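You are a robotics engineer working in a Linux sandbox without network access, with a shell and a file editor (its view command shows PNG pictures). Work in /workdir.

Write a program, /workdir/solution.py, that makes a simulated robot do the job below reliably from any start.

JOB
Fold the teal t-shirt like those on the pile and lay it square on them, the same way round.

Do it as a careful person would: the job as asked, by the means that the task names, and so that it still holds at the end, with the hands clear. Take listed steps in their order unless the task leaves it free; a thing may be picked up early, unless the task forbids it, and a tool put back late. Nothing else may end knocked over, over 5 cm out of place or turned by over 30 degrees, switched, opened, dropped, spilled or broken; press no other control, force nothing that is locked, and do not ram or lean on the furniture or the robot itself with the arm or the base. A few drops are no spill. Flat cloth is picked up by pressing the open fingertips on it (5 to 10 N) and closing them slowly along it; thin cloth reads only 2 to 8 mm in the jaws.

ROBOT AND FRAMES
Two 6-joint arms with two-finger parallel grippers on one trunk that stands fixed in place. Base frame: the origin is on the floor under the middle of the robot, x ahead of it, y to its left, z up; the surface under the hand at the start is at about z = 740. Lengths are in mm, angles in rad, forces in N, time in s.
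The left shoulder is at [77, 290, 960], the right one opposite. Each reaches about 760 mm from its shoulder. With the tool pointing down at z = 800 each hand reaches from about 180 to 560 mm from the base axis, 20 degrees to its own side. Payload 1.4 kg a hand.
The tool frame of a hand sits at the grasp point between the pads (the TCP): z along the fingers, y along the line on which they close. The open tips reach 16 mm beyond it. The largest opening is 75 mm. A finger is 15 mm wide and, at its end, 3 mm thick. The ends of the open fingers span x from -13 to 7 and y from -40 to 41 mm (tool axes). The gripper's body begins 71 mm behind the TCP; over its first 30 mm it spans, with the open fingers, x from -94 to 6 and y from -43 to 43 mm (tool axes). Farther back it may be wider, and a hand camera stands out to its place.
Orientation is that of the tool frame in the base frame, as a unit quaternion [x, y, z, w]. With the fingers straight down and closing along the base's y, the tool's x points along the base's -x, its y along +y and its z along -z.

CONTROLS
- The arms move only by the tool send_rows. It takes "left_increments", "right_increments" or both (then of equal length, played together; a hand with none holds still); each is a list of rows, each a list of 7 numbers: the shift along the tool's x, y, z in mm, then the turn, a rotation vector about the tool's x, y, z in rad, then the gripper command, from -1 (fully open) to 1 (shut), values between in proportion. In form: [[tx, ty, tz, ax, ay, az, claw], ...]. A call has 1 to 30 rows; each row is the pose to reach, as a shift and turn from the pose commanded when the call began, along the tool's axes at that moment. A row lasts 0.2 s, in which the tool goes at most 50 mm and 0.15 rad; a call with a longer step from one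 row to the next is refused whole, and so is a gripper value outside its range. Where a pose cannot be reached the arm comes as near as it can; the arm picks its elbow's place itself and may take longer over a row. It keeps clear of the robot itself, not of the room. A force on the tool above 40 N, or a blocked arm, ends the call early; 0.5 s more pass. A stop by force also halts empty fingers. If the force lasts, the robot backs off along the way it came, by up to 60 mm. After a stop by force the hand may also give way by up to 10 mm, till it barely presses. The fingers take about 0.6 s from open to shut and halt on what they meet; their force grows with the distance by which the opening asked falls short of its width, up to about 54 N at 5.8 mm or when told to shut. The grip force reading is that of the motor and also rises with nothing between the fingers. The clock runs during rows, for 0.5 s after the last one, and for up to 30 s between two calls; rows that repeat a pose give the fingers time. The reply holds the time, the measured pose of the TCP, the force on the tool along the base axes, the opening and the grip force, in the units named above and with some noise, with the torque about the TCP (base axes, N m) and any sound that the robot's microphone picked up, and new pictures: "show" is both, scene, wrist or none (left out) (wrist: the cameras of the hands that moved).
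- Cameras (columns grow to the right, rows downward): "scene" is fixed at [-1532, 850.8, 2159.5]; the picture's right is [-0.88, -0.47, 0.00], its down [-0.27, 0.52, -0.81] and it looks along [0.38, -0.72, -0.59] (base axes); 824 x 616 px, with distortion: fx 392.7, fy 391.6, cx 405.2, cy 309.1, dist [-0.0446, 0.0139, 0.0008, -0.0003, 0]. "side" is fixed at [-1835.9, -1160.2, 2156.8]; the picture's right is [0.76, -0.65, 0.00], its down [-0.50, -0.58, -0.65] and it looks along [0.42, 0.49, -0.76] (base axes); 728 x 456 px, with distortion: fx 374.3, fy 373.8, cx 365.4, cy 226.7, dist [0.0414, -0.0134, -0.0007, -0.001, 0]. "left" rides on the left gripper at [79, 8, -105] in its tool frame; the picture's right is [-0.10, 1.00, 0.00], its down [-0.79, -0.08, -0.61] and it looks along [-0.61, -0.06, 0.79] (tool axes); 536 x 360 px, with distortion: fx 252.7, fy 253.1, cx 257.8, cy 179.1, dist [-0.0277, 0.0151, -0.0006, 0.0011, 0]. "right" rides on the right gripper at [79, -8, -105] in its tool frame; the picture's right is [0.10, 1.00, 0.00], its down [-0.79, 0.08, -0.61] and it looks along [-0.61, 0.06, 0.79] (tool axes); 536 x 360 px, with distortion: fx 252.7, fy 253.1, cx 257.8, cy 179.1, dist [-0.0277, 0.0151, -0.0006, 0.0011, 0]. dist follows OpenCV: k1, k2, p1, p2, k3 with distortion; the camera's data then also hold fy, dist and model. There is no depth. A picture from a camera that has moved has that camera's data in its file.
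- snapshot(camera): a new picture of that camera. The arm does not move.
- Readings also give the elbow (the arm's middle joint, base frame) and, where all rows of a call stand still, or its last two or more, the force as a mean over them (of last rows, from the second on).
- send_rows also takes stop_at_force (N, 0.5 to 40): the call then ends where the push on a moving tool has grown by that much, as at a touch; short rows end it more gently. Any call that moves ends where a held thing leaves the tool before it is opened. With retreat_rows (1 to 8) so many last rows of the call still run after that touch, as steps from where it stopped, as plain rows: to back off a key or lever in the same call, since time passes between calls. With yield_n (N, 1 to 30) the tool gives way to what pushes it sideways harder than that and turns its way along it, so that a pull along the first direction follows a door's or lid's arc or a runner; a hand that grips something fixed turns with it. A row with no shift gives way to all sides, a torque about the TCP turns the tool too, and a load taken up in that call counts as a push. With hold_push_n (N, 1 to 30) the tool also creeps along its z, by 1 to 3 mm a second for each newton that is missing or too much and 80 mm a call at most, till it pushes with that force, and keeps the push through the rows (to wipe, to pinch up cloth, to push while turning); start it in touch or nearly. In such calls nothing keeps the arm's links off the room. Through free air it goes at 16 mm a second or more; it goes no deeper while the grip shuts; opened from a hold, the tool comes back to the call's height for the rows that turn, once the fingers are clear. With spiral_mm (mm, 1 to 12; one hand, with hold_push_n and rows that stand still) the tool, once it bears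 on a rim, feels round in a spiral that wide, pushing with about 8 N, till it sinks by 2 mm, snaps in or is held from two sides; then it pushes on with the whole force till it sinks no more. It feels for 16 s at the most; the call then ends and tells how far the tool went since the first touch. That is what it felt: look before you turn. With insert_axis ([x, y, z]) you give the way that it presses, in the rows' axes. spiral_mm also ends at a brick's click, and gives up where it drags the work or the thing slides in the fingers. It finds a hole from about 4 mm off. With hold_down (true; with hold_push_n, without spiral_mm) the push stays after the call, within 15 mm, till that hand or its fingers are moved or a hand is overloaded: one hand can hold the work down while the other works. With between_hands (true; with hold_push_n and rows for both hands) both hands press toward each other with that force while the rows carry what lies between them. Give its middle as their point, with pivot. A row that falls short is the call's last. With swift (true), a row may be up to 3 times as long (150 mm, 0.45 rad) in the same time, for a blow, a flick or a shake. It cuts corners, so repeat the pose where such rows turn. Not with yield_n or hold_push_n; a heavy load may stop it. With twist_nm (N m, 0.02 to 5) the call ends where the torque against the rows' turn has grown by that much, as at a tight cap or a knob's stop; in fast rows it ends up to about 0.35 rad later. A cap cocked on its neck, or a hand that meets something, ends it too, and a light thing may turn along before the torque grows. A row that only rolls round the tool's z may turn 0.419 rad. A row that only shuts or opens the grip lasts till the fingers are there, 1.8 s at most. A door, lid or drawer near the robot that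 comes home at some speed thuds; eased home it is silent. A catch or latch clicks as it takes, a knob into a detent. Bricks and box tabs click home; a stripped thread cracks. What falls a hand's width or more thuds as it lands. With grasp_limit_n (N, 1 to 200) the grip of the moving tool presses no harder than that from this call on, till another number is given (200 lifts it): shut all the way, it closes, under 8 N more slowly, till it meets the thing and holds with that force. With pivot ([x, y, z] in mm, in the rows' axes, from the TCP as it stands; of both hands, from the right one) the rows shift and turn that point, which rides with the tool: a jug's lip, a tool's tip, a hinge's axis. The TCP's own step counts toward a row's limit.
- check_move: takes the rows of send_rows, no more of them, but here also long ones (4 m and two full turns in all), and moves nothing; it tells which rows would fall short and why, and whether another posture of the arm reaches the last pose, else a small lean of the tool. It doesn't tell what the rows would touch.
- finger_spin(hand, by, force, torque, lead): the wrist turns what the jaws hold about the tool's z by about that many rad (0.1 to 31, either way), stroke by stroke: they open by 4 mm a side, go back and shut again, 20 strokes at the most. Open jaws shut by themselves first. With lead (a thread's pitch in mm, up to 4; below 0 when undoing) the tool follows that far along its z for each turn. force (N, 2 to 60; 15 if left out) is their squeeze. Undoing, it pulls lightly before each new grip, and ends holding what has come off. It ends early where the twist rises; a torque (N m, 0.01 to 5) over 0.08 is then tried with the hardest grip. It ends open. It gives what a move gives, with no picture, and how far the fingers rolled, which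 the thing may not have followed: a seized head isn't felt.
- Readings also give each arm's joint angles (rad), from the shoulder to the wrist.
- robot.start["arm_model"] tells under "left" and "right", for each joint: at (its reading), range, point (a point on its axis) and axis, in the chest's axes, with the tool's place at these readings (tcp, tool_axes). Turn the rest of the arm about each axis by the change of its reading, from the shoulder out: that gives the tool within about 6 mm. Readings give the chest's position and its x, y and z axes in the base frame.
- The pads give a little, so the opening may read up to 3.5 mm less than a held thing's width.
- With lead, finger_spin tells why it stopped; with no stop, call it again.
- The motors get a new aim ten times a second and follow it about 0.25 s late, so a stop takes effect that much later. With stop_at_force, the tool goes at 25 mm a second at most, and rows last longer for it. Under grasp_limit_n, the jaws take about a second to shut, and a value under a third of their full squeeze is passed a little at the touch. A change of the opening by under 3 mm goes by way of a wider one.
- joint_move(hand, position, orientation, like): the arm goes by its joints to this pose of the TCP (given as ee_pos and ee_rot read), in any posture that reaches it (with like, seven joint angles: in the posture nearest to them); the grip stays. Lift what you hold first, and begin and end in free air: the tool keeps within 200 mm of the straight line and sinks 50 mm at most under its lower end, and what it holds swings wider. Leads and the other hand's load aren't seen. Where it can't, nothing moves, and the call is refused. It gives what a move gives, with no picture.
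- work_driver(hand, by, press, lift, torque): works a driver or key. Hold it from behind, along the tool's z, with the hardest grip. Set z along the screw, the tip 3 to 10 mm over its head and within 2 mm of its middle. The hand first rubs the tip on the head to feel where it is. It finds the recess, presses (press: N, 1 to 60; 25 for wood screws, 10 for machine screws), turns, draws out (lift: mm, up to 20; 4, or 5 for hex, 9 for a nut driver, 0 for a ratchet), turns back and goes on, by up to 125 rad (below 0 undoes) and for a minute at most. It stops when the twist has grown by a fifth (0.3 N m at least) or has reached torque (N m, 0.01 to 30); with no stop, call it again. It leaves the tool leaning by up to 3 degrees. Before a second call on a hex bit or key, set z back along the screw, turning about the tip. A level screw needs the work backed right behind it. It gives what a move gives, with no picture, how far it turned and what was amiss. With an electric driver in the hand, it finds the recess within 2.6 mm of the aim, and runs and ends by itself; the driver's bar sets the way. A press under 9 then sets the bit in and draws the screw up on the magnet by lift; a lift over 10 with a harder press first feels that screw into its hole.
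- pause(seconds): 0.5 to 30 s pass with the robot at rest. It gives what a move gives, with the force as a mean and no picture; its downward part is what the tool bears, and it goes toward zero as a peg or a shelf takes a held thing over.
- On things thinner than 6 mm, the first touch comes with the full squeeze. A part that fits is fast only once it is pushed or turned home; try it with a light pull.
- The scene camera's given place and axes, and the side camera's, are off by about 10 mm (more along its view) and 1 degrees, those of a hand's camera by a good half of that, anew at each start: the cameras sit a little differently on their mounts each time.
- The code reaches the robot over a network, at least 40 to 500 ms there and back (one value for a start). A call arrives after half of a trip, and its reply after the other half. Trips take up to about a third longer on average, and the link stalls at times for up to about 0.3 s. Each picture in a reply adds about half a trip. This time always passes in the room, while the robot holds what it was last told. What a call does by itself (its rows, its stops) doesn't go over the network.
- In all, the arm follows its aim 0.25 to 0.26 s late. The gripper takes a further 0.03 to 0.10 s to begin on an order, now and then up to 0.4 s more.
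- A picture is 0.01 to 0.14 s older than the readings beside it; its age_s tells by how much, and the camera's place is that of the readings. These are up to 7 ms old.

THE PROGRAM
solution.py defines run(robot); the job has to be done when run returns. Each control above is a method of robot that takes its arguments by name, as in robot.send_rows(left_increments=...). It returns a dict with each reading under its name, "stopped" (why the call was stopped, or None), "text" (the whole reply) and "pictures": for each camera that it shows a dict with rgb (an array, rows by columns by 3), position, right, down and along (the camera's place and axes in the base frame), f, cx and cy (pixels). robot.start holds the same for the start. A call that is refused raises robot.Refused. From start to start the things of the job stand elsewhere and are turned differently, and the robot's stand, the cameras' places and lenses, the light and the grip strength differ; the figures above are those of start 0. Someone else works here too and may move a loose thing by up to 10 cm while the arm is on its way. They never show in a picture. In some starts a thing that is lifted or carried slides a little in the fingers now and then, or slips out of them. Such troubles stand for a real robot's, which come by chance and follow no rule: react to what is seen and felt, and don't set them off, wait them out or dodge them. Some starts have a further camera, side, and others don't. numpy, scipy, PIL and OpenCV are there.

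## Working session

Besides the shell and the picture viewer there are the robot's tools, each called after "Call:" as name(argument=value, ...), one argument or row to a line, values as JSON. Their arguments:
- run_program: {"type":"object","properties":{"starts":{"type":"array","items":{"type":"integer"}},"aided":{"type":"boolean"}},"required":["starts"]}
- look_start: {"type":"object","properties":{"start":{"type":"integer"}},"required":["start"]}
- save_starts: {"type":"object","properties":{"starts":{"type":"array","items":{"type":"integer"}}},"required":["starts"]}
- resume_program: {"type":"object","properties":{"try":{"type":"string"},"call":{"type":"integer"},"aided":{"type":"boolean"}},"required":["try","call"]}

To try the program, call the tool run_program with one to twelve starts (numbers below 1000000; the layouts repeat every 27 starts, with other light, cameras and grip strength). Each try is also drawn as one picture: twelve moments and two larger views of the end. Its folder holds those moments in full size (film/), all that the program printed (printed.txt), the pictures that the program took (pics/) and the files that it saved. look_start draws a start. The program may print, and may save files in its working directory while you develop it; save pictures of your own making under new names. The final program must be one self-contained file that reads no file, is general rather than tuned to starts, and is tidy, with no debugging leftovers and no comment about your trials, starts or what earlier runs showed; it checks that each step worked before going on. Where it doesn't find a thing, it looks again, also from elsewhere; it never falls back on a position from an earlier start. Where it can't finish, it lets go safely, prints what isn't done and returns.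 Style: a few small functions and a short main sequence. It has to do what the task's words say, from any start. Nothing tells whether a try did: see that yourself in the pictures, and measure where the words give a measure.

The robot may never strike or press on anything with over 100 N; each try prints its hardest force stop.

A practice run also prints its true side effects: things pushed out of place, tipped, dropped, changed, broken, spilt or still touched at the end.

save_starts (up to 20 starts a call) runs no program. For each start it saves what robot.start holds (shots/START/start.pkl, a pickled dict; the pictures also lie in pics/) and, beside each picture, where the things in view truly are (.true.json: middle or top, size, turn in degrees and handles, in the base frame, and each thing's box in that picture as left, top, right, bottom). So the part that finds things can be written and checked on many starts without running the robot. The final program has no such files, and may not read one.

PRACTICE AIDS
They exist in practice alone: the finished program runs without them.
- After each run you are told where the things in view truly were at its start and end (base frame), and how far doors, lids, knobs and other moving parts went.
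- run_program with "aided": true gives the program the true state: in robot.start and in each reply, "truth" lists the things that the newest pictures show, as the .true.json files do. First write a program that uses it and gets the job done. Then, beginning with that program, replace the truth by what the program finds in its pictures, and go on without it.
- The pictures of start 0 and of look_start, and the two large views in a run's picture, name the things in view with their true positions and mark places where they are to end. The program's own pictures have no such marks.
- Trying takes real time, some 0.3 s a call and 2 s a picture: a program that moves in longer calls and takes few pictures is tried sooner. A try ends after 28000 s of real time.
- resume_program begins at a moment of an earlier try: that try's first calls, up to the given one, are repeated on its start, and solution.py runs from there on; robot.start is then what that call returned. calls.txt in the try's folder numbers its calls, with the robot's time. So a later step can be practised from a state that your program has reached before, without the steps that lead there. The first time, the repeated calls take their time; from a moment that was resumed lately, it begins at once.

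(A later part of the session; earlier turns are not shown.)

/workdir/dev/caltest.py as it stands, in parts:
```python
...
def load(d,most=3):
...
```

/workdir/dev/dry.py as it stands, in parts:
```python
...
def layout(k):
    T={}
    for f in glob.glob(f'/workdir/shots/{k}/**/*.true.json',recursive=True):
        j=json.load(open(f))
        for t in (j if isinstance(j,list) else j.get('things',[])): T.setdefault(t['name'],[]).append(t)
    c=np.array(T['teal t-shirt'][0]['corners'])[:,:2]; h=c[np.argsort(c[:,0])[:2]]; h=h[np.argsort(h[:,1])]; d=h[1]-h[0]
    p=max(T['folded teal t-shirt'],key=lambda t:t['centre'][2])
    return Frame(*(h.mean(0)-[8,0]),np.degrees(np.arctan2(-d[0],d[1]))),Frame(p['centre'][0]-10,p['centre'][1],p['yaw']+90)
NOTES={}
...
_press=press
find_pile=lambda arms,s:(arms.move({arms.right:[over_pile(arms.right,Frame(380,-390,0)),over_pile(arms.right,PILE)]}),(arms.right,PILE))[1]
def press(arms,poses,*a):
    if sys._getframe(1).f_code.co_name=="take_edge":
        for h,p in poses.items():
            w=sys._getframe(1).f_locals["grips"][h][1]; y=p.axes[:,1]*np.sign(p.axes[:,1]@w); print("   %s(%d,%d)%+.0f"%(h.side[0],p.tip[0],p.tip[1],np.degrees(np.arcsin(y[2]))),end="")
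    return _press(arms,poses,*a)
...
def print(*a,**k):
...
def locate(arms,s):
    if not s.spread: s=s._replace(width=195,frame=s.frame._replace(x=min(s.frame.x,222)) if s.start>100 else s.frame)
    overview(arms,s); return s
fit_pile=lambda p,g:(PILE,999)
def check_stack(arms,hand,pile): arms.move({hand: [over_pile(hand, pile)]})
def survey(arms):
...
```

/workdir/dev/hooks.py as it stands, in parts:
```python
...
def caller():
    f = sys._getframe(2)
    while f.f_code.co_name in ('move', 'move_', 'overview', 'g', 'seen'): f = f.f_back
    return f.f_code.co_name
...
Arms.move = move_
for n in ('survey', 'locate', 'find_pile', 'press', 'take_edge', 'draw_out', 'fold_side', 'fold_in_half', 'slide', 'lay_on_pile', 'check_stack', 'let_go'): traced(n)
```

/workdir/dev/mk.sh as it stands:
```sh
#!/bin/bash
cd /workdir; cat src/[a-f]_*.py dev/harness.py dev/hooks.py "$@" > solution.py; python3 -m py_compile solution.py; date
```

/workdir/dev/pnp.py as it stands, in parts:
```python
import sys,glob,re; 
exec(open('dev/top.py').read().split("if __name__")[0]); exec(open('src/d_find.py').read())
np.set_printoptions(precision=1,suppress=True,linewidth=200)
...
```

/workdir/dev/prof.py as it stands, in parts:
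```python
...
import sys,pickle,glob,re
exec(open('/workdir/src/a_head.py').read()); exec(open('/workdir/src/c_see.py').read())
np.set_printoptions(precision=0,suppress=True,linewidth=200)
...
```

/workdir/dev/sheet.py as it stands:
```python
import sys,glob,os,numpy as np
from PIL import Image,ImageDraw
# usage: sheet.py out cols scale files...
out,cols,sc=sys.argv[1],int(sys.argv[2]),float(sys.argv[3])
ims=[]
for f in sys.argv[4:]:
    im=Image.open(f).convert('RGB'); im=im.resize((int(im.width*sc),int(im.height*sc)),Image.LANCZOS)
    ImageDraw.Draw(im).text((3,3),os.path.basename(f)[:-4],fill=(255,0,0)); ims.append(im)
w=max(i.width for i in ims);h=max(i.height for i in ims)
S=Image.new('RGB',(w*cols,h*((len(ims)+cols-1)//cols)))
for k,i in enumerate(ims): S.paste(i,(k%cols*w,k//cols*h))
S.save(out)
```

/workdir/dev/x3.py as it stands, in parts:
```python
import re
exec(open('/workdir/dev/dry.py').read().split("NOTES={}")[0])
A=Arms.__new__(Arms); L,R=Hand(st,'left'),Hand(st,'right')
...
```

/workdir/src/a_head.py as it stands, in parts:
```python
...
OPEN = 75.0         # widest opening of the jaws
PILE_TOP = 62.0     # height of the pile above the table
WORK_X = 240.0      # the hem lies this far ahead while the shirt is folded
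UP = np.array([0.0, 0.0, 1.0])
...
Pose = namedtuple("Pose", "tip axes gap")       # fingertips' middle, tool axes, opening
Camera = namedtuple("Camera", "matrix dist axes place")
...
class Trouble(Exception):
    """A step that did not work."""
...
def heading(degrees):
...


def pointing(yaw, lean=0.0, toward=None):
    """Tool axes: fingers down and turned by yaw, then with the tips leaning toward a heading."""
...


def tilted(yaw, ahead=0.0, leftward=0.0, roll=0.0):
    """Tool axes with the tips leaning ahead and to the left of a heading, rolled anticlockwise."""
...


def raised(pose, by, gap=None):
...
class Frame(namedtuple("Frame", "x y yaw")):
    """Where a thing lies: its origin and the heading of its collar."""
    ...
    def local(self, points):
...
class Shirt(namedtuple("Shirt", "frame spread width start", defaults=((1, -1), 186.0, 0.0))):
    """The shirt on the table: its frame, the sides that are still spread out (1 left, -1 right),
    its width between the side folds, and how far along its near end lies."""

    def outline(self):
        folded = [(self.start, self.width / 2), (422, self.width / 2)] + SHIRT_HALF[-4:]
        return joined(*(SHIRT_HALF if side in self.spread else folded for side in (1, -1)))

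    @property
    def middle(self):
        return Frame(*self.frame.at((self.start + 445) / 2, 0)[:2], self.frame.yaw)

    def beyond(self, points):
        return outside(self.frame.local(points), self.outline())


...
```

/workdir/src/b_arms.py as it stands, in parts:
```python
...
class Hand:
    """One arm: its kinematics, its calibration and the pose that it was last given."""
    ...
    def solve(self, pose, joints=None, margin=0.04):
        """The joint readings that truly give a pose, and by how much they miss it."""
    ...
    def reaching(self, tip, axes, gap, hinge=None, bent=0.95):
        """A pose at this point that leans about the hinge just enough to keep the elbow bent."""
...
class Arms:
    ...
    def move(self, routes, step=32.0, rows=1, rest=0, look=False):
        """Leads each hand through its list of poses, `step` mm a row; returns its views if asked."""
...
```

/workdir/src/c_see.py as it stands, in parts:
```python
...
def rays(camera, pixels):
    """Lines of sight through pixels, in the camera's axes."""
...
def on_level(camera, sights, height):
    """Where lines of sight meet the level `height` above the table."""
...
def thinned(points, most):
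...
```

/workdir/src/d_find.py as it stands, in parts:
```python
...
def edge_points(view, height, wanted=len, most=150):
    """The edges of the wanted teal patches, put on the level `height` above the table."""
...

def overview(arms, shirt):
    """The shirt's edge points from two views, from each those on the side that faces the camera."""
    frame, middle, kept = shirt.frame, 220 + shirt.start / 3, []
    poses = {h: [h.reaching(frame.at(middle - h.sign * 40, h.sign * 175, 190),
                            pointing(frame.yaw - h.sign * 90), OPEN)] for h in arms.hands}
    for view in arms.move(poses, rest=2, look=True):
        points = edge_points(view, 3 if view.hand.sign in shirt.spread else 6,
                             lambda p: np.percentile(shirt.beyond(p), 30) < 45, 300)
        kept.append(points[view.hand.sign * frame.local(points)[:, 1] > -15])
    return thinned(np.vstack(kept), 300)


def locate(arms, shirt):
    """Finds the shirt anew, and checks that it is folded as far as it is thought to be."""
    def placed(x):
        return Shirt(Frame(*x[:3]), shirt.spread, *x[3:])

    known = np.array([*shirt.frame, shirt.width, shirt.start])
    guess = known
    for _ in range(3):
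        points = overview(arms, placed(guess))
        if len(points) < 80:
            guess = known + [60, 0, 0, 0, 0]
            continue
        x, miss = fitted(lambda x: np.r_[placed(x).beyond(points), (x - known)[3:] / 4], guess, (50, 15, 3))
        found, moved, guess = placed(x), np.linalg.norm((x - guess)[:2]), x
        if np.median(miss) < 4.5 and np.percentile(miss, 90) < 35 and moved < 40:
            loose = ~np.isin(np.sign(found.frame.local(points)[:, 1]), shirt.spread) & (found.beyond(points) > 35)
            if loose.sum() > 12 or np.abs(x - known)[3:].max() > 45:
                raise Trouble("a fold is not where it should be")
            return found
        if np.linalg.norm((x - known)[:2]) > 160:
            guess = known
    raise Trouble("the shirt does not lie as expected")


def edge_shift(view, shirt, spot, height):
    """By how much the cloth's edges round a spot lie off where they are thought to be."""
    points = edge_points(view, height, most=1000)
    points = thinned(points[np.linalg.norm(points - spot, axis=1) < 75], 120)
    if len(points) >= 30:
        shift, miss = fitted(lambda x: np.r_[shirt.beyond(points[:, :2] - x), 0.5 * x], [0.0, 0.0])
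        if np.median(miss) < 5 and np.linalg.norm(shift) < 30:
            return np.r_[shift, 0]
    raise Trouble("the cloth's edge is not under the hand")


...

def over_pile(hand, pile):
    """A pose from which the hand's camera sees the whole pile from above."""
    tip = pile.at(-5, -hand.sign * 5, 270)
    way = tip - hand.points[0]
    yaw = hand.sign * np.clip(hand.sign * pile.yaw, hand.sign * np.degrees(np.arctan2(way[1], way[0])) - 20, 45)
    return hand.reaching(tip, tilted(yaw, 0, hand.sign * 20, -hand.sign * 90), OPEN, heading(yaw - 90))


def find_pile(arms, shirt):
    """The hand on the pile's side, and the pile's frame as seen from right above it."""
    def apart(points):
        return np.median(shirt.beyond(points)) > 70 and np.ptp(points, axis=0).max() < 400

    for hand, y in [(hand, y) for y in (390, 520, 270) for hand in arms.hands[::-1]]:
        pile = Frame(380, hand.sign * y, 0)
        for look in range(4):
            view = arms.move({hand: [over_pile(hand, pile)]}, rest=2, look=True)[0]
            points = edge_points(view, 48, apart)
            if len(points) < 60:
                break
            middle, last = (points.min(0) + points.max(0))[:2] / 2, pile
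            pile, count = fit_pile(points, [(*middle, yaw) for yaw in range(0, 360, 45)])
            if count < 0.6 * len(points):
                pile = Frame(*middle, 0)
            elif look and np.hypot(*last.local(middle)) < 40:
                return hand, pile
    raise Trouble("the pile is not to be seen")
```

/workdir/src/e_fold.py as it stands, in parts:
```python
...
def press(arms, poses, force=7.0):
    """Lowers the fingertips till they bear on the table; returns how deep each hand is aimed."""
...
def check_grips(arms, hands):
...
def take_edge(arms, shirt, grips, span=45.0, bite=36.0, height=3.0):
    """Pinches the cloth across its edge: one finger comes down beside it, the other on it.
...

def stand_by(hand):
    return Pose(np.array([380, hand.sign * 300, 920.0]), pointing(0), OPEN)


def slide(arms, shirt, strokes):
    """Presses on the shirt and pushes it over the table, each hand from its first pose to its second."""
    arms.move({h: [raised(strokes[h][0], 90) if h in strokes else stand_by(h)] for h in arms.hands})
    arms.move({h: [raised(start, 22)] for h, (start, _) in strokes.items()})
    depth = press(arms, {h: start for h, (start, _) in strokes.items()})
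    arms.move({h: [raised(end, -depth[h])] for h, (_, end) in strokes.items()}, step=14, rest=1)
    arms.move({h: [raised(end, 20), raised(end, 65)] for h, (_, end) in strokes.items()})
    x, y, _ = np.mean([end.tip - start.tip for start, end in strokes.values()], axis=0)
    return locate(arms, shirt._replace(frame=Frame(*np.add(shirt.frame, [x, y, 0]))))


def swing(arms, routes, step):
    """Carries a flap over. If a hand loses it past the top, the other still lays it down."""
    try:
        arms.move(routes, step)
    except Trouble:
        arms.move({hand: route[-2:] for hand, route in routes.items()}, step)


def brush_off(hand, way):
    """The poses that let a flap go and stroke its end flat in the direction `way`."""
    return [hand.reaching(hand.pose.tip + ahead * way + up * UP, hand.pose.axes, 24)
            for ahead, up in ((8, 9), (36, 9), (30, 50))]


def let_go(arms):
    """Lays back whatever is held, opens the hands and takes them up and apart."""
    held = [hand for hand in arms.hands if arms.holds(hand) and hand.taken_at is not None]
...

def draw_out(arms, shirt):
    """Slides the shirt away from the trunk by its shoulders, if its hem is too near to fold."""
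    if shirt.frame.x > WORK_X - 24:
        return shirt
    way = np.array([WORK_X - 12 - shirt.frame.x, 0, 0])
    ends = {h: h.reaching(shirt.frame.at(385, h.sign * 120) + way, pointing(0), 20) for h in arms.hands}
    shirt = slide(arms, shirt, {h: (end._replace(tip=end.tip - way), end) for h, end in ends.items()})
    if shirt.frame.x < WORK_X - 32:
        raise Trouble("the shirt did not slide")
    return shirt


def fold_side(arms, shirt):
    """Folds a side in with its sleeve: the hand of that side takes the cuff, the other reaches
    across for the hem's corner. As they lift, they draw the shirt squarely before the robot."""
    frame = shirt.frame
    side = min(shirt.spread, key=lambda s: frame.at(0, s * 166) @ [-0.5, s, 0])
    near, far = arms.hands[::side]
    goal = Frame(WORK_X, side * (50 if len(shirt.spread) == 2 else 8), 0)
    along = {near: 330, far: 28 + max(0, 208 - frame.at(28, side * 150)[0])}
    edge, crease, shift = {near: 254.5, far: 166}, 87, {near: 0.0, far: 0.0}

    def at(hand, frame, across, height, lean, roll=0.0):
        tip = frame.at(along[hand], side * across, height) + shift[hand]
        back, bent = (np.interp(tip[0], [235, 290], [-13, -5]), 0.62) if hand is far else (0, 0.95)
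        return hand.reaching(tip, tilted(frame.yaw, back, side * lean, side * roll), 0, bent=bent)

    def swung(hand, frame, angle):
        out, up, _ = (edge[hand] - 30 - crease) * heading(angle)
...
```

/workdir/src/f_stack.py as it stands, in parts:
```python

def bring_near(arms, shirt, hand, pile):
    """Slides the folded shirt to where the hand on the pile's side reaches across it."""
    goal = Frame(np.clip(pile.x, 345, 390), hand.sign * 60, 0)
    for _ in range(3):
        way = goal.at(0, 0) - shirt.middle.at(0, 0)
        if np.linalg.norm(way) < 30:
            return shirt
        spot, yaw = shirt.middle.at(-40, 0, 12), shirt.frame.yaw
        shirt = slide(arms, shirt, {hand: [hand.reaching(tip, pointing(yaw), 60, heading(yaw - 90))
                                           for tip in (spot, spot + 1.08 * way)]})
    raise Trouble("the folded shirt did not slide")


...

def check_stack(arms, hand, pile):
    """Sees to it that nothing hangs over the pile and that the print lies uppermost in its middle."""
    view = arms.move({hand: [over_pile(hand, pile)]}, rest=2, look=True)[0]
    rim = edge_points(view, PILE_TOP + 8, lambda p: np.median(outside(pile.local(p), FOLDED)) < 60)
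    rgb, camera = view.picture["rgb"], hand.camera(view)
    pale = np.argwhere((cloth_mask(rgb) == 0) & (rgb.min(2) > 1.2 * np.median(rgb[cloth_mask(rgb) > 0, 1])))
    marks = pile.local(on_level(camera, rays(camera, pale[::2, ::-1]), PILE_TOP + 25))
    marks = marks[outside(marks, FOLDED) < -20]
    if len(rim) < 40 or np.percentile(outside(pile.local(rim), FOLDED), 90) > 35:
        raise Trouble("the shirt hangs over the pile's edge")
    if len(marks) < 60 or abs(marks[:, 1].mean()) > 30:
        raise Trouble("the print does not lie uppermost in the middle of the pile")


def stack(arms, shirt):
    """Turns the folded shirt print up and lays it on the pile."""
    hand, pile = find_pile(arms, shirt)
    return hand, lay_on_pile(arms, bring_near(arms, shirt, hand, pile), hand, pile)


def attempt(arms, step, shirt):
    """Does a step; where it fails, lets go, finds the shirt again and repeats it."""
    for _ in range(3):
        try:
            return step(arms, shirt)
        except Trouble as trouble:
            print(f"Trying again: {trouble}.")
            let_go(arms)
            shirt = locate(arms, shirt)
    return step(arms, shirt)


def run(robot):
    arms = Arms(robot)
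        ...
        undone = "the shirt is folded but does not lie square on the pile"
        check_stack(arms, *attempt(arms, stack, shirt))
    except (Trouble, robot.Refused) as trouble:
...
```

View /workdir/dev/s.png

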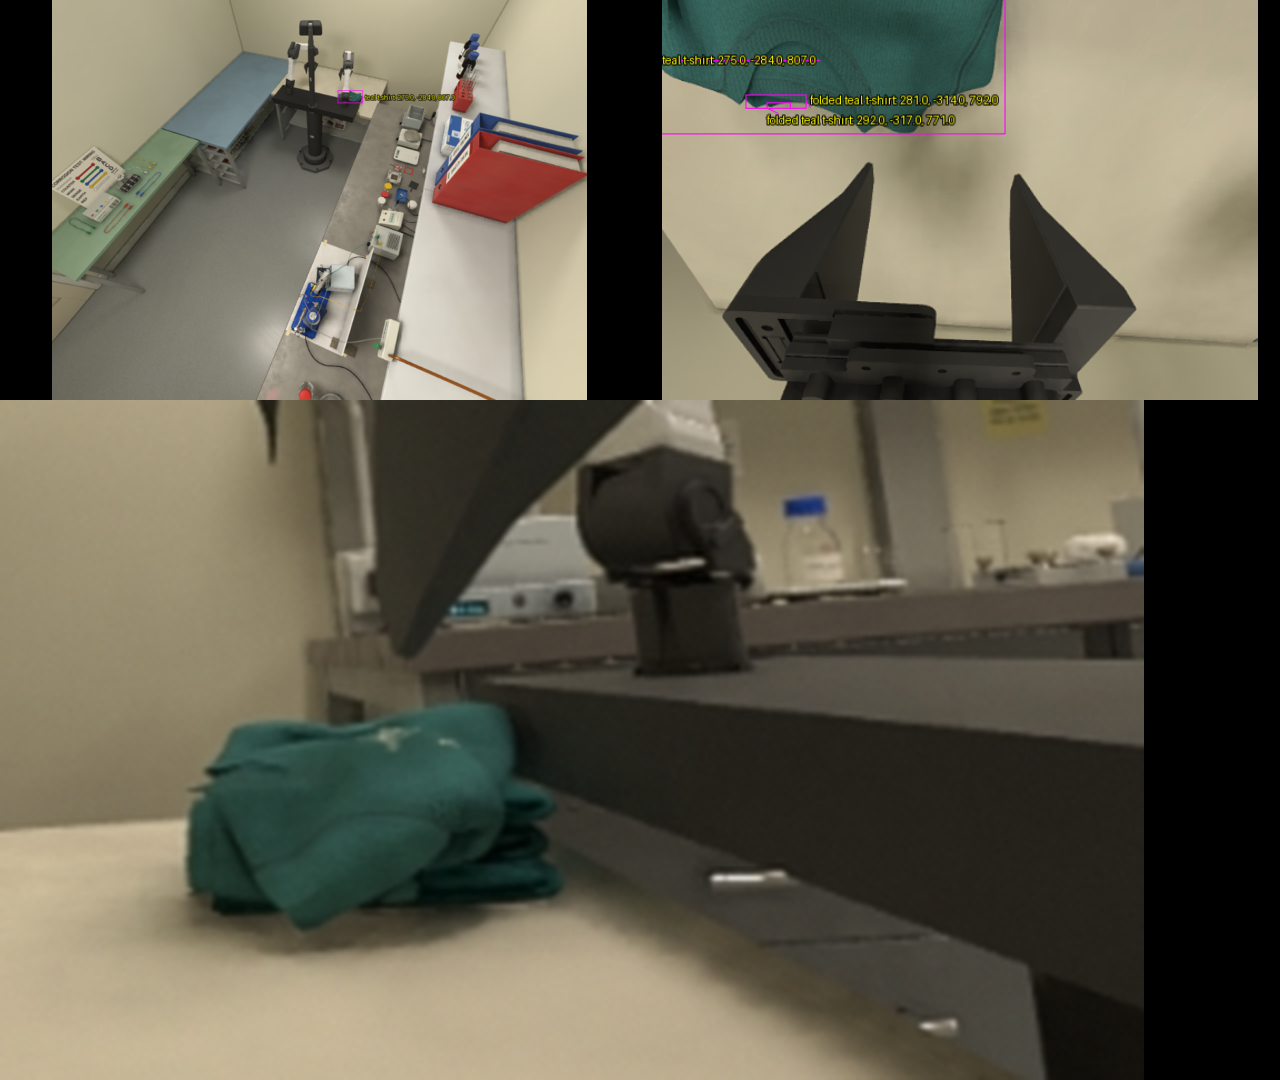

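```bash
cd /workdir && cat > dev/beam.py <<'E'
import pickle,glob
exec(''.join(open(f).read() for f in sorted(glob.glob('/workdir/src/[a-d]_*.py'))))
A=[];b=[]
for k in (23,7,15,16,22,13,24,3):
  for f in sorted(glob.glob(f'runs/030_start{k}/v*_find_pile_r.pkl'))+sorted(glob.glob(f'runs/030_start{k}/v*check_stack_r.pkl')):
    cam,rgb,_=pickle.load(open(f,'rb')); cam=Camera(*cam); g=rgb.astype(float).mean(2); row=300
    g=cv2.GaussianBlur(g,(0,0),1); 
    row=185
    d=g[row,300:-6]-g[row,306:]; c=300+3+int(d.argmax())
    if g[row,min(c+12,535)]>70: continue
    r=rays(cam,[[c,row]])[0]@cam.axes.T
    print(k,f[-20:],cam.place.round(),c,'x at z=740,800,830,860:',[round(cam.place[0]+r[0]*(z-cam.place[2])/r[2]) for z in (740,800,830,860)],'y',round(cam.place[1]+r[1]*(860-cam.place[2])/r[2]))
E
python3 dev/beam.py
```

```text
23 /v21_find_pile_r.pkl [ 380. -419. 1158.] 346 x at z=740,800,830,860: [190, 217, 231, 245] y -320
23 /v22_find_pile_r.pkl [ 256. -340. 1159.] 313 x at z=740,800,830,860: [206, 213, 217, 220] y -242
23 29_check_stack_r.pkl [ 248. -339. 1159.] 480 x at z=740,800,830,860: [-54, -10, 11, 33] y -252
7 /v21_find_pile_r.pkl [ 383. -415. 1145.] 322 x at z=740,800,830,860: [247, 267, 277, 287] y -319
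7 /v22_find_pile_r.pkl [ 331. -445. 1147.] 322 x at z=740,800,830,860: [205, 224, 233, 242] y -345
7 29_check_stack_r.pkl [ 331. -445. 1145.] 322 x at z=740,800,830,860: [204, 223, 232, 242] y -342
15 /v21_find_pile_r.pkl [ 384. -419. 1157.] 316 x at z=740,800,830,860: [250, 269, 279, 288] y -319
15 /v22_find_pile_r.pkl [ 298. -462. 1159.] 316 x at z=740,800,830,860: [188, 204, 211, 219] y -352
15 29_check_stack_r.pkl [ 302. -464. 1158.] 317 x at z=740,800,830,860: [187, 204, 212, 220] y -352
16 /v19_find_pile_r.pkl [ 367. -414. 1146.] 392 x at z=740,800,830,860: [130, 165, 182, 200] y -327
16 /v20_find_pile_r.pkl [ 356. -335. 1145.] 425 x at z=740,800,830,860: [176, 202, 216, 229] y -237
16 27_check_stack_r.pkl [ 357. -335. 1142.] 428 x at z=740,800,830,860: [174, 201, 215, 229] y -238
22 /v21_find_pile_r.pkl [ 378. -426. 1157.] 308 x at z=740,800,830,860: [255, 273, 282, 290] y -327
22 /v22_find_pile_r.pkl [ 414. -431. 1152.] 308 x at z=740,800,830,860: [283, 302, 311, 321] y -342
22 29_check_stack_r.pkl [ 413. -432. 1156.] 308 x at z=740,800,830,860: [277, 297, 307, 316] y -340
13 /v21_find_pile_r.pkl [ 377. -424. 1143.] 319 x at z=740,800,830,860: [247, 266, 276, 286] y -335
13 /v22_find_pile_r.pkl [ 318. -430. 1139.] 467 x at z=740,800,830,860: [131, 159, 173, 187] y -276
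13 31_check_stack_r.pkl [ 320. -426. 1137.] 474 x at z=740,800,830,860: [128, 157, 171, 186] y -269
24 /v19_find_pile_r.pkl [ 384. -413. 1145.] 328 x at z=740,800,830,860: [231, 254, 265, 276] y -316
24 /v20_find_pile_r.pkl [ 451. -356. 1144.] 425 x at z=740,800,830,860: [108, 159, 185, 210] y -333
24 29_check_stack_r.pkl [ 451. -351. 1143.] 416 x at z=740,800,830,860: [108, 159, 184, 210] y -326
3 /v19_find_pile_r.pkl [ 381. -417. 1155.] 329 x at z=740,800,830,860: [245, 264, 274, 284] y -320
```

```bash
cd /workdir && python3 dev/sheet.py dev/s.png 3 0.8 runs/030_start23/v2[12]_find_pile_r.png runs/030_start23/v29*.png runs/030_start15/v22_find_pile_r.png runs/030_start16/v20_find_pile_r.png runs/030_start24/v20_find_pile_r.png
```

```text
(no output)
```

View /workdir/dev/s.png

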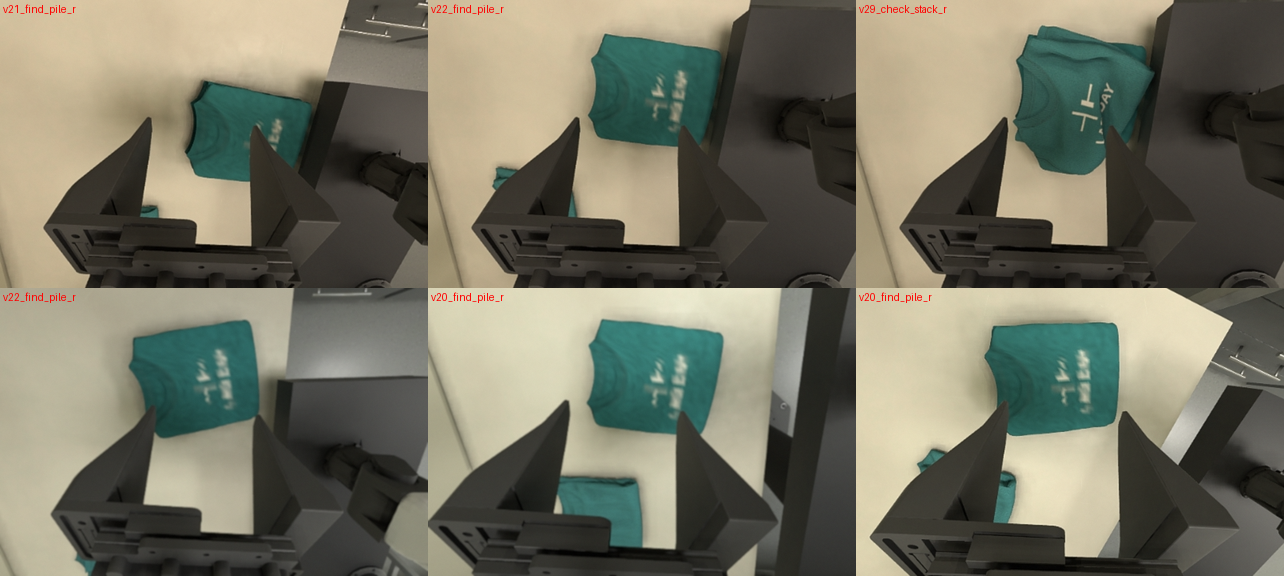

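```bash
cd /workdir && python3 - <<'E'
import pickle,glob
exec(''.join(open(f).read() for f in sorted(glob.glob('/workdir/src/[a-d]_*.py'))))
def tri(obs):
    A=np.zeros((3,3));b=np.zeros(3)
    for f,px in obs:
        cam=Camera(*pickle.load(open(f,'rb'))[0]); r=rays(cam,[px])[0]@cam.axes.T; r/=np.linalg.norm(r); M=np.eye(3)-np.outer(r,r); A+=M; b+=M@cam.place
    return np.linalg.solve(A,b).round()
d='runs/030_start23/'
print(tri([(d+'v21_find_pile_r.pkl',(436,105)),(d+'v22_find_pile_r.pkl',(396,4))]),tri([(d+'v21_find_pile_r.pkl',(406,101)),(d+'v22_find_pile_r.pkl',(381,25))]))
for f,px in (('runs/030_start15/v22_find_pile_r.pkl',(358,95)),('runs/030_start16/v20_find_pile_r.pkl',(436,100)),('runs/030_start24/v20_find_pile_r.pkl',(440,100)),(d+'v21_find_pile_r.pkl',(420,50))):
    cam=Camera(*pickle.load(open(f,'rb'))[0]); print('table edge',on_level(cam,rays(cam,[px]),0).round())
E
```

```text
[ 168. -427.  878.] [ 156. -430.  801.]
table edge [[ 123. -456.  740.]]
table edge [[ 172. -321.  740.]]
table edge [[ 163. -455.  740.]]
table edge [[ 117. -507.  740.]]
```

```bash
cd /workdir && python3 - <<'E'
s=open('src/a_head.py').read()
s=s.replace("""WORK_X = 240.0 ""","""BEAM_X = 165.0      # front of the robot's cross-beam, which is as high as the pile's top
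WORK_X = 243.0 """)
s=s.replace("""    @property
    def middle(self):""","""    @property
    def halved(self):
        return self.start > 120

    @property
    def middle(self):""")
open('src/a_head.py','w').write(s)

s=open('src/d_find.py').read()
a=s.index('def overview'); b=s.index('def locate')
s=s[:a]+'''def stand_by(hand):
    return Pose(np.array([380, hand.sign * 300, 920.0]), pointing(0), OPEN)


def look_down(arms, hand, frame):
    """A view from right above a folded shirt, with the other hand out of the way."""
    tip, other = frame.at(-5, -hand.sign * 5, 270), arms.other(hand)
    way = tip - hand.points[0]
    yaw = hand.sign * np.clip(hand.sign * frame.yaw, hand.sign * np.degrees(np.arctan2(way[1], way[0])) - 20, 45)
    pose = hand.reaching(tip, tilted(yaw, 0, hand.sign * 20, -hand.sign * 90), OPEN, heading(yaw - 90))
    return arms.move({hand: [pose], other: [stand_by(other)]}, rest=2, look=True)[0]


def overview(arms, shirt):
    """The shirt's edge points. Till it is halved, each hand sees those on its own side."""
    def near(points):
        return np.percentile(shirt.beyond(points), 30) < 45

    if shirt.halved:
        hand = arms.left if shirt.middle.y > 50 else arms.right
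        return edge_points(look_down(arms, hand, shirt.middle), 10, near, 300)
    frame, kept = shirt.frame, []
    poses = {h: [h.reaching(frame.at(220 - h.sign * 40, h.sign * 175, 190),
                            pointing(frame.yaw - h.sign * 90), OPEN)] for h in arms.hands}
    for view in arms.move(poses, rest=2, look=True):
        points = edge_points(view, 3 if view.hand.sign in shirt.spread else 6, near, 300)
        kept.append(points[view.hand.sign * frame.local(points)[:, 1] > -15])
    return thinned(np.vstack(kept), 300)


'''+s[b:]
a=s.index('def over_pile'); b=s.index('def find_pile')
s=s[:a]+s[b:]
s=s.replace("""            view = arms.move({hand: [over_pile(hand, pile)]}, rest=2, look=True)[0]
            points = edge_points(view, 48, apart)""","""            points = edge_points(look_down(arms, hand, pile), 48, apart)""")
s=s.replace("np.linalg.norm(shift) < 30","np.linalg.norm(shift) < 35")
open('src/d_find.py','w').write(s)

s=open('src/e_fold.py').read()
a=s.index('def stand_by'); b=s.index('def swing(')
s=s[:a]+'''def slide(arms, strokes):
    """Presses on the shirt and pushes it over the table, each hand from its first pose to its second."""
    arms.move({h: [raised(strokes[h][0], 90) if h in strokes else stand_by(h)] for h in arms.hands})
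    arms.move({h: [raised(start, 22)] for h, (start, _) in strokes.items()})
    depth = press(arms, {h: start for h, (start, _) in strokes.items()})
    arms.move({h: [raised(end, -depth[h])] for h, (_, end) in strokes.items()}, step=14, rest=1)
    arms.move({h: [raised(end, 20), raised(end, 65)] for h, (_, end) in strokes.items()})


'''+s[b:]
a=s.index('def draw_out'); b=s.index('def fold_side')
s=s[:a]+'''def next_side(shirt):
    """The side to fold in next: that whose hem corner the opposite hand reaches best."""
    return min(shirt.spread, key=lambda side: shirt.frame.at(0, side * 166) @ [-0.5, side, 0])


def draw_out(arms, shirt):
    """Slides the shirt away from the trunk by its shoulders, if its hem is too near to fold."""
    def lacking():
        return WORK_X - shirt.frame.at(0, next_side(shirt) * 166)[0]

    if lacking() < 24:
        return shirt
    way = np.array([lacking() - 10, 0, 0])
    ends = {h: h.reaching(shirt.frame.at(380, h.sign * 125) + way, pointing(0), 20) for h in arms.hands}
    slide(arms, {h: (end._replace(tip=end.tip - way), end) for h, end in ends.items()})
    shirt = locate(arms, shirt._replace(frame=shirt.frame._replace(x=shirt.frame.x + way[0])))
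    if lacking() > 34:
        raise Trouble("the shirt did not slide")
    return shirt


'''+s[b:]
s=s.replace("""    frame = shirt.frame
    side = min(shirt.spread, key=lambda s: frame.at(0, s * 166) @ [-0.5, s, 0])
""","""    frame, side = shirt.frame, next_side(shirt)
""").replace("{near: 254.5, far: 166}, 87,","{near: 254.5, far: 166}, 85,")
open('src/e_fold.py','w').write(s)

s=open('src/f_stack.py').read()
a=s.index('def bring_near'); b=s.index('def check_stack')
s=s[:a]+'''def clear_of_beam(frame, margin):
    """The place for a folded shirt, moved ahead if a corner would touch the robot's cross-beam."""
    return frame._replace(x=max(frame.x, BEAM_X + margin + np.abs(heading(frame.yaw)) @ [112, 80, 0]))


def bring_to_pile(arms, shirt):
    """Slides and turns the folded shirt till it lies side by side with the pile."""
    hand, pile = find_pile(arms, shirt)
    goal = clear_of_beam(Frame(*pile.at(0, -hand.sign * 250)[:2], pile.yaw), 25)
    for _ in range(3):
        middle = shirt.middle
        way = goal.at(0, 0) - middle.at(0, 0)
        if np.linalg.norm(way) < 25 and abs(goal.yaw - middle.yaw) < 12:
            return shirt
        lag = way * min(0.5, 22 / (np.linalg.norm(way) + 1))
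        slide(arms, {hand: [hand.reaching(frame.at(-20, 0, 12) + beyond, pointing(frame.yaw), 60,
                                          heading(frame.yaw - 90)) for frame, beyond in ((middle, 0), (goal, lag))]})
        shirt = locate(arms, shirt._replace(frame=Frame(*goal.at(-(shirt.start + 445) / 2, 0)[:2], goal.yaw)))
    raise Trouble("the folded shirt did not slide")


TALL = 125


def lay_on_pile(arms, shirt):
    """Takes the side of the folded shirt that is farther from the pile, turns the shirt over like a
    page and draws it up onto the pile. Its other side stays down, so that no flap falls open."""
    hand, pile = find_pile(arms, shirt)
    middle, goal, half = shirt.middle, clear_of_beam(Frame(*pile.at(3, 0)[:2], pile.yaw), 10), shirt.width / 2

    def at(frame, onward, height, lean, gap=0.0):
        return hand.reaching(frame.at(0, hand.sign * onward, height),
                             tilted(frame.yaw, 10, -hand.sign * lean), gap, heading(frame.yaw - 90), 0.8)

    edge, end = at(middle, -half, 0, -5), half - 42
    arms.move({hand: [raised(edge, 130, 65)]})
    take_edge(arms, shirt, {hand: (edge, heading(middle.yaw + hand.sign * 90))}, 65, 25, 10)
    arms.move({hand: [at(middle, 28 - half, 25, -5)]}, step=20)
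    check_grips(arms, [hand])
    hand.taken_at = None
    arms.move({hand: [at(middle, 50 - half, 0.55 * TALL, 0), at(middle, 90 - half, 0.88 * TALL, 5),
                      at(middle, half - 50, TALL, 10), at(middle, half + 10, TALL, 15),
                      at(goal, -90, max(TALL, 125), 20), at(goal, -30, 130, 25),
                      at(goal, end - 20, PILE_TOP + 50, 25), at(goal, end, PILE_TOP + 18, 25)]}, step=22)
    check_grips(arms, [hand])
    arms.move({hand: [raised(hand.pose, 2, 30)]}, rows=3)
    arms.move({hand: [at(goal, end + 25, PILE_TOP + 42, 25, 30), at(goal, end + 25, PILE_TOP + 100, 10, 30)]}, step=14)
    return hand, pile


'''+s[b:]
s=s.replace("view = arms.move({hand: [over_pile(hand, pile)]}, rest=2, look=True)[0]","view = look_down(arms, hand, pile)")
a=s.index('def stack('); b=s.index('def attempt')
s=s[:a]+s[b:]
s=s.replace("""        check_stack(arms, *attempt(arms, stack, shirt))""","""        shirt = attempt(arms, bring_to_pile, shirt)
        check_stack(arms, *attempt(arms, lay_on_pile, shirt))""")
open('src/f_stack.py','w').write(s)

s=open('dev/dry.py').read()
s=s.replace("find_pile=lambda arms,s:(arms.move({arms.right:[over_pile(arms.right,Frame(380,-390,0)),over_pile(arms.right,PILE)]}),(arms.right,PILE))[1]","find_pile=lambda arms,s:(look_down(arms,arms.right,Frame(380,-390,0)),look_down(arms,arms.right,PILE),(arms.right,PILE))[2]")
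s=s.replace("def check_stack(arms,hand,pile): arms.move({hand: [over_pile(hand, pile)]})","def check_stack(arms,hand,pile): look_down(arms,hand,pile)")
s=s.replace("h.mean(0)-[8,0]","h.mean(0)-[2,0]").replace("p['centre'][0]-10","p['centre'][0]-2").replace("x=min(s.frame.x,222)) if s.start>100","x=min(s.frame.x,228)) if s.start>100")
s=s.replace("""print("   %s(%d,%d)%+.0f"%(h.side[0],p.tip[0],p.tip[1],np.degrees(np.arcsin(y[2]))),end="")""","""print(" %s(%d,%d)%+.0f/%.0f"%(h.side[0],p.tip[0],p.tip[1],np.degrees(np.arcsin(y[2])),np.degrees(np.arccos(-p.axes[2,2]))),end="")""")
open('dev/dry.py','w').write(s)
s=open('dev/hooks.py').read()
s=s.replace("'overview', 'g'","'overview', 'look_down', 'g'").replace("'slide', 'lay_on_pile'","'bring_to_pile', 'lay_on_pile'")
open('dev/hooks.py','w').write(s)
E
export OMP_NUM_THREADS=1; (K="range(14)" timeout 570 python3 dev/dry.py > /tmp/a.txt 2>&1 & K="range(14,27)" timeout 570 python3 dev/dry.py > /tmp/b.txt 2>&1; wait); cat /tmp/a.txt /tmp/b.txt | sed 's/  */ /g'
```

```text
 l(262,-85)+3/10 r(555,-206)+9/11 r(271,102)+3/8 l(575,191)+11/16 l(256,70)-0/28 r(256,-54)-0/28Trying again: the right hand does not reach [ 555. 13. 1010.].
Traceback (most recent call last):
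 File "<string>", line 799, in attempt
 File "<string>", line 728, in fold_in_half
 File "/workdir/dev/dry.py", line 49, in locate
 overview(arms,s); return s
 ~~~~~~~~^^^^^^^^
 File "<string>", line 490, in overview
 File "<string>", line 479, in look_down
 File "<string>", line 204, in reaching
Trouble: the right hand does not reach [ 555. 13. 1010.]

During handling of the above exception, another exception occurred:

Traceback (most recent call last):
 File "/workdir/dev/dry.py", line 62, in <module>
 try: main(Rb); r=''
 ~~~~^^^^
 File "<string>", line 875, in main
 File "<string>", line 813, in run
 File "<string>", line 802, in attempt
 File "<string>", line 641, in let_go
 File "<string>", line 287, in settle
 File "<string>", line 829, in f
AttributeError: type object 'Rb' has no attribute 'joint_move'
 l(261,-78)+3/10 r(560,-185)+10/13 r(271,102)+3/8 l(575,191)+11/16 l(256,70)-0/28 r(256,-54)-0/28Trying again: the right hand does not reach [ 555. 13. 1010.].
Traceback (most recent call last):
 File "<string>", line 799, in attempt
 File "<string>", line 728, in fold_in_half
 File "/workdir/dev/dry.py", line 49, in locate
 overview(arms,s); return s
 ~~~~~~~~^^^^^^^^
 File "<string>", line 490, in overview
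 File "<string>", line 479, in look_down
 File "<string>", line 204, in reaching
Trouble: the right hand does not reach [ 555. 13. 1010.]

During handling of the above exception, another exception occurred:

Traceback (most recent call last):
 File "/workdir/dev/dry.py", line 62, in <module>
 try: main(Rb); r=''
 ~~~~^^^^
 File "<string>", line 875, in main
 File "<string>", line 813, in run
 File "<string>", line 802, in attempt
 File "<string>", line 641, in let_go
 File "<string>", line 287, in settle
 File "<string>", line 829, in f
AttributeError: type object 'Rb' has no attribute 'joint_move'
```

```bash
cd /workdir && python3 - <<'E'
import pickle,glob
exec(''.join(open(f).read() for f in sorted(glob.glob('/workdir/src/[a-d]_*.py'))))
st=pickle.load(open('/workdir/shots/0/start.pkl','rb')); h=Hand(st,'right')
for y in (60,0,-100,-200,-300,-450):
    o=[]
    for x in range(280,580,30):
        tip=np.array([x,y,1010.]); way=tip-h.points[0]; yaw=min(0,np.degrees(np.arctan2(way[1],way[0]))+20)
        try: p=h.reaching(tip,tilted(yaw,0,-20,90),75,heading(yaw-90)); o.append(f"{x}:{np.degrees(np.arcsin(p.axes[0,2])):.0f}")
        except Trouble: o.append(f'{x}:-')
    print(y,*o)
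E
```

```text
60 280:- 310:- 340:- 370:- 400:- 430:- 460:- 490:- 520:- 550:-
0 280:- 310:- 340:51 370:46 400:49 430:51 460:54 490:58 520:- 550:-
-100 280:34 310:28 340:26 370:26 400:26 430:26 460:30 490:35 520:39 550:44
-200 280:19 310:15 340:13 370:13 400:13 430:15 460:17 490:19 520:24 550:30
-300 280:9 310:6 340:6 370:6 400:6 430:8 460:9 490:11 520:15 550:21
-450 280:-5 310:-4 340:-3 370:-2 400:-1 430:-1 460:2 490:6 520:11 550:17
```

```bash
cd /workdir && python3 - <<'E'
s=open('src/d_find.py').read()
s=s.replace("""    tip, other = frame.at(-5, -hand.sign * 5, 270), arms.other(hand)
""","""    lean, other = np.interp(hand.sign * frame.y, [100, 300], [0, 20]), arms.other(hand)
    tip = frame.at(-5 - max(0, frame.x - 480), hand.sign * (45 - 2.5 * lean), 230 + 2 * lean)
""").replace("tilted(yaw, 0, hand.sign * 20, -hand.sign * 90), OPEN, heading(yaw - 90))","tilted(yaw, 0, hand.sign * lean, -hand.sign * 90), OPEN, heading(yaw - 90))")
open('src/d_find.py','w').write(s)
import pickle,glob
exec(''.join(open(f).read() for f in sorted(glob.glob('/workdir/src/[a-d]_*.py'))))
st=pickle.load(open('/workdir/shots/0/start.pkl','rb')); h=Hand(st,'right')
class A:
    other=lambda s,x:Hand(st,'left')
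    move=lambda s,r,**k:r[h]
for yaw in (-30,0,25):
  for y in (50,0,-100,-200,-300,-450):
    o=[]
    for x in range(280,620,30):
        try: p=look_down(A(),h,Frame(x,y,yaw)); o.append(f"{x}:{np.degrees(np.arcsin(p.axes[0,2])):.0f}")
        except Trouble: o.append(f'{x}:-')
    print(yaw,y,*o)
E
```

```text
-30 50 280:- 310:- 340:- 370:- 400:- 430:- 460:- 490:- 520:- 550:- 580:- 610:-
-30 0 280:0 310:2 340:9 370:14 400:19 430:29 460:37 490:44 520:- 550:- 580:- 610:-
-30 -100 280:0 310:0 340:0 370:0 400:2 430:5 460:9 490:16 520:19 550:24 580:29 610:34
-30 -200 280:7 310:5 340:5 370:7 400:9 430:10 460:12 490:15 520:17 550:21 580:24 610:29
-30 -300 280:14 310:9 340:8 370:8 400:9 430:11 460:12 490:14 520:17 550:18 580:21 610:24
-30 -450 280:-5 310:-5 340:-3 370:-3 400:-2 430:1 460:3 490:5 520:6 550:8 580:9 610:11
0 50 280:4 310:6 340:8 370:14 400:20 430:24 460:30 490:32 520:32 550:32 580:32 610:32
0 0 280:0 310:0 340:4 370:6 400:8 430:14 460:20 490:24 520:24 550:24 580:24 610:24
0 -100 280:0 310:0 340:0 370:0 400:2 430:4 460:6 490:10 520:10 550:10 580:10 610:10
0 -200 280:4 310:2 340:4 370:4 400:6 430:6 460:8 490:10 520:10 550:10 580:10 610:10
0 -300 280:9 310:8 340:6 370:6 400:6 430:8 460:9 490:9 520:9 550:9 580:9 610:9
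0 -450 280:-5 310:-4 340:-3 370:-2 400:-1 430:-1 460:2 490:4 520:4 550:4 580:4 610:4
25 50 280:2 310:4 340:5 370:9 400:13 430:16 460:20 490:23 520:22 550:20 580:20 610:18
25 0 280:0 310:0 340:2 370:4 400:5 430:11 460:14 490:16 520:16 550:14 580:14 610:14
25 -100 280:0 310:0 340:0 370:0 400:2 430:4 460:5 490:7 520:7 550:7 580:5 610:5
25 -200 280:4 310:4 340:4 370:4 400:4 430:6 460:6 490:8 520:8 550:8 580:8 610:8
25 -300 280:10 310:7 340:7 370:7 400:7 430:7 460:7 490:8 520:8 550:7 580:7 610:6
25 -450 280:-5 310:-4 340:-3 370:-2 400:-1 430:-1 460:2 490:4 520:3 550:5 580:4 610:6
```

```bash
cd /workdir && export OMP_NUM_THREADS=1; (K="range(14)" timeout 570 python3 dev/dry.py > /tmp/a.txt 2>&1 & K="range(14,27)" timeout 570 python3 dev/dry.py > /tmp/b.txt 2>&1; wait); cat /tmp/a.txt /tmp/b.txt | sed 's/  */ /g' | cut -c1-330
```

```text
 l(262,-85)+3/10 r(555,-206)+9/11 r(271,102)+3/8 l(575,191)+11/16 l(256,70)-0/28 r(256,-54)-0/28 r(307,-84)+5/110 [205. 70. -6.] [ 408. -393. 18.] 
 l(284,-113)+1/5 r(591,-194)+11/20 r(271,102)+3/8 l(575,191)+11/16 l(256,70)-0/28 r(256,-54)-0/28 r(297,-74)+5/111 [252. 38. 2.] [ 386. -379. 20.] 
 l(262,-110)+1/8 r(554,-233)+9/11 r(271,102)+3/8 l(575,191)+11/16 l(256,70)-0/28 r(256,-54)-0/28 r(361,-147)+5/112 [187. 44. -7.] [ 395. -470. 6.] 
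 l(299,-62)+3/6 r(611,-120)+14/28 r(271,102)+3/8 l(575,191)+11/16 l(256,70)-0/28 r(256,-54)-0/28 r(545,-31)+4/343 [256. 86. 6.] [ 467. -346. -14.] 
 l(261,-105)+3/10 r(560,-213)+10/13 r(271,102)+3/8 l(575,191)+11/16 l(256,70)-0/28 r(256,-54)-0/28 r(327,-53)+5/114 [195. 48. -3.] [ 350. -377. 4.] 
 l(261,-91)+3/10 r(564,-183)+10/14 r(271,102)+3/8 l(575,191)+11/16 l(256,70)-0/28 r(256,-54)-0/28 r(516,-118)+5/155 [214. 62. -1.] [ 374. -410. -26.] miss:lay_on_pile:767=18
 l(260,-102)+3/10 r(568,-174)+10/16 r(271,102)+3/8 l(575,191)+11/16 l(256,70)-0/28 r(256,-54)-0/28 r(457,-110)+5/116 [179. 48. 3.] [ 341. -413. -21.] 
 l(257,-99)+3/10 r(565,-173)+10/14 r(271,102)+3/8 l(575,191)+11/16 l(256,70)-0/28 r(256,-54)-0/28 r(298,-110)+5/117 [222. 52. 3.] [ 351. -419. 18.] 
 l(260,-129)-1/8 r(568,-205)+9/14 r(271,102)+3/8 l(575,191)+11/16 l(256,70)-0/28 r(256,-54)-0/28 r(379,-100)+5/118 [191. 22. 2.] [ 323. -420. -10.] 
 l(271,-49)+3/8 r(572,-148)+12/17 r(271,102)+3/8 l(575,191)+11/16 l(256,70)-0/28 r(256,-54)-0/28 r(435,-6)+5/119 [248. 104. -2.] [ 458. -330. 4.] 
 l(260,-65)+3/10 r(566,-148)+11/17 r(271,102)+3/8 l(575,191)+11/16 l(256,70)-0/28 r(256,-54)-0/28 r(468,-75)+5/1110 [204. 86. 1.] [ 337. -372. -24.] 
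 l(261,-66)+3/10 r(561,-168)+10/13 r(271,102)+3/8 l(575,191)+11/16 l(256,70)-0/28 r(256,-54)-0/28 r(363,-80)+5/1111 [197. 87. -2.] [ 369. -405. 1.] 
 l(296,-134)-1/4 r(612,-122)+9/28 r(271,102)+3/8 l(575,191)+11/16 l(256,70)-0/28 r(256,-54)-0/28 r(386,-84)+5/1112 [221. 1. 19.] [ 415. -407. 5.] 
 l(245,-122)+3/12 r(559,-162)+9/16 r(271,102)+3/8 l(575,191)+11/16 l(256,70)-0/28 r(256,-54)-0/28 r(534,-140)+5/2113 [194. 24. 9.] [ 363. -415. -32.] 
 l(261,-78)+3/10 r(560,-185)+10/13 r(271,102)+3/8 l(575,191)+11/16 l(256,70)-0/28 r(256,-54)-0/28 r(392,-74)+5/1114 [193. 76. -3.] [ 381. -398. -2.] 
 l(261,-100)+3/10 r(558,-210)+9/11 r(271,102)+3/8 l(575,191)+11/16 l(256,70)-0/28 r(256,-54)-0/28 r(301,-110)+5/1115 [208. 54. -4.] [ 307. -431. 8.] 
 l(293,-34)+3/6 r(599,-117)+15/24 r(271,102)+3/8 l(575,191)+11/16 l(256,70)-0/28 r(256,-54)-0/28 r(458,-2)+5/1916 [262. 118. 1.] [ 391. -320. -12.] 
 l(253,-106)+3/11 r(561,-180)+10/14 r(271,102)+3/8 l(575,191)+11/16 l(256,70)-0/28 r(256,-54)-0/28 r(294,-85)+5/1117 [218. 44. 3.] [ 379. -382. 24.] 
 l(260,-117)+1/8 r(566,-202)+10/14 r(271,102)+3/8 l(575,191)+11/16 l(256,70)-0/28 r(256,-54)-0/28 r(391,-81)+5/1118 [172. 34. 1.] [ 324. -399. -12.] 
 l(291,-83)+3/6 r(607,-71)+12/31 r(271,102)+3/8 l(575,191)+11/16 l(256,70)-0/28 r(256,-54)-0/28 r(364,1)+5/1119 [216. 52. 19.] [ 292. -314. -13.] 
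 l(263,-9)+3/10 r(531,-179)+6/6 r(271,102)+3/8 l(575,191)+11/16 l(256,70)-0/28 r(256,-54)-0/28 r(329,-130)+5/1120 [260. 145. -16.] [ 451. -431. 22.] 
 r(262,119)-0/7 l(554,242)+9/11 l(271,-102)+3/8 r(575,-191)+11/16 l(256,54)-0/28 r(256,-70)-0/28 r(543,-163)+5/1521 [232. -35. 7.] [ 449. -473. -17.] miss:lay_on_pile:767=34
 l(261,-103)+3/10 r(561,-204)+10/13 r(271,102)+3/8 l(575,191)+11/16 l(256,70)-0/28 r(256,-54)-0/28 r(292,-108)+5/1122 [200. 50. -2.] [ 418. -397. 27.] 
 l(266,-60)+3/9 r(582,-86)+13/24 r(271,102)+3/8 l(575,191)+11/16 l(256,70)-0/28 r(256,-54)-0/28 r(309,10)+5/1123 [208. 84. 12.] [ 279. -313. -3.] 
 l(273,35)+3/8 r(563,-93)+15/18 r(271,102)+3/8 l(575,191)+11/16 l(256,70)-0/28 r(256,-54)-0/28 r(318,-31)+5/1124 [266. 190. -8.] [ 450. -328. 24.] 
 l(260,-131)-1/8 r(565,-220)+9/14 r(271,102)+3/8 l(575,191)+11/16 l(256,70)-0/28 r(256,-54)-0/28 r(382,-86)+5/1125 [210. 20. 0.] [ 354. -409. -5.] 
 l(253,66)+3/11 r(523,-99)+7/7 r(271,102)+3/8 l(575,191)+11/16 l(256,70)-0/28 r(256,-54)-0/28 r(385,0)+5/1126 [267. 222. -15.] [ 380. -325. -1.] 
```

```bash
cd /workdir && export OMP_NUM_THREADS=1; V=1 K="[5,21]" python3 dev/dry.py 2>&1 | cut -c1-200 | tail -30; cat src/[a-f]_*.py | sed -n 767p
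```

```text
 l(261,-91)+3/10 r(564,-183)+10/14 r(271,102)+3/8 l(575,191)+11/16 l(256,70)-0/28 r(256,-54)-0/28   right [ 516. -118.  879.] [0.41, 1.09, 0.48, 1.5, 1.81, 0.77] 5
   right [526. -98. 870.] [0.44, 1.11, 0.48, 1.5, 1.84, 0.95] 18
 r(516,-118)+5/155 [214.  62.  -1.] [ 374. -410.  -26.]  miss:lay_on_pile:767=18
 r(262,119)-0/7 l(554,242)+9/11 l(271,-102)+3/8 r(575,-191)+11/16 l(256,54)-0/28 r(256,-70)-0/28   right [ 537. -184.  889.] [0.29, 1.08, 0.48, 1.5, 1.79, 0.39] 12
   right [ 544. -162.  879.] [0.32, 1.09, 0.48, 1.5, 1.81, 0.56] 23
   right [ 551. -141.  870.] [0.36, 1.1, 0.48, 1.5, 1.84, 0.75] 34
 r(543,-163)+5/1521 [232. -35.   7.] [ 449. -473.  -17.]  miss:lay_on_pile:767=34
    arms.move({hand: [raised(edge, 130, 65)]})
```

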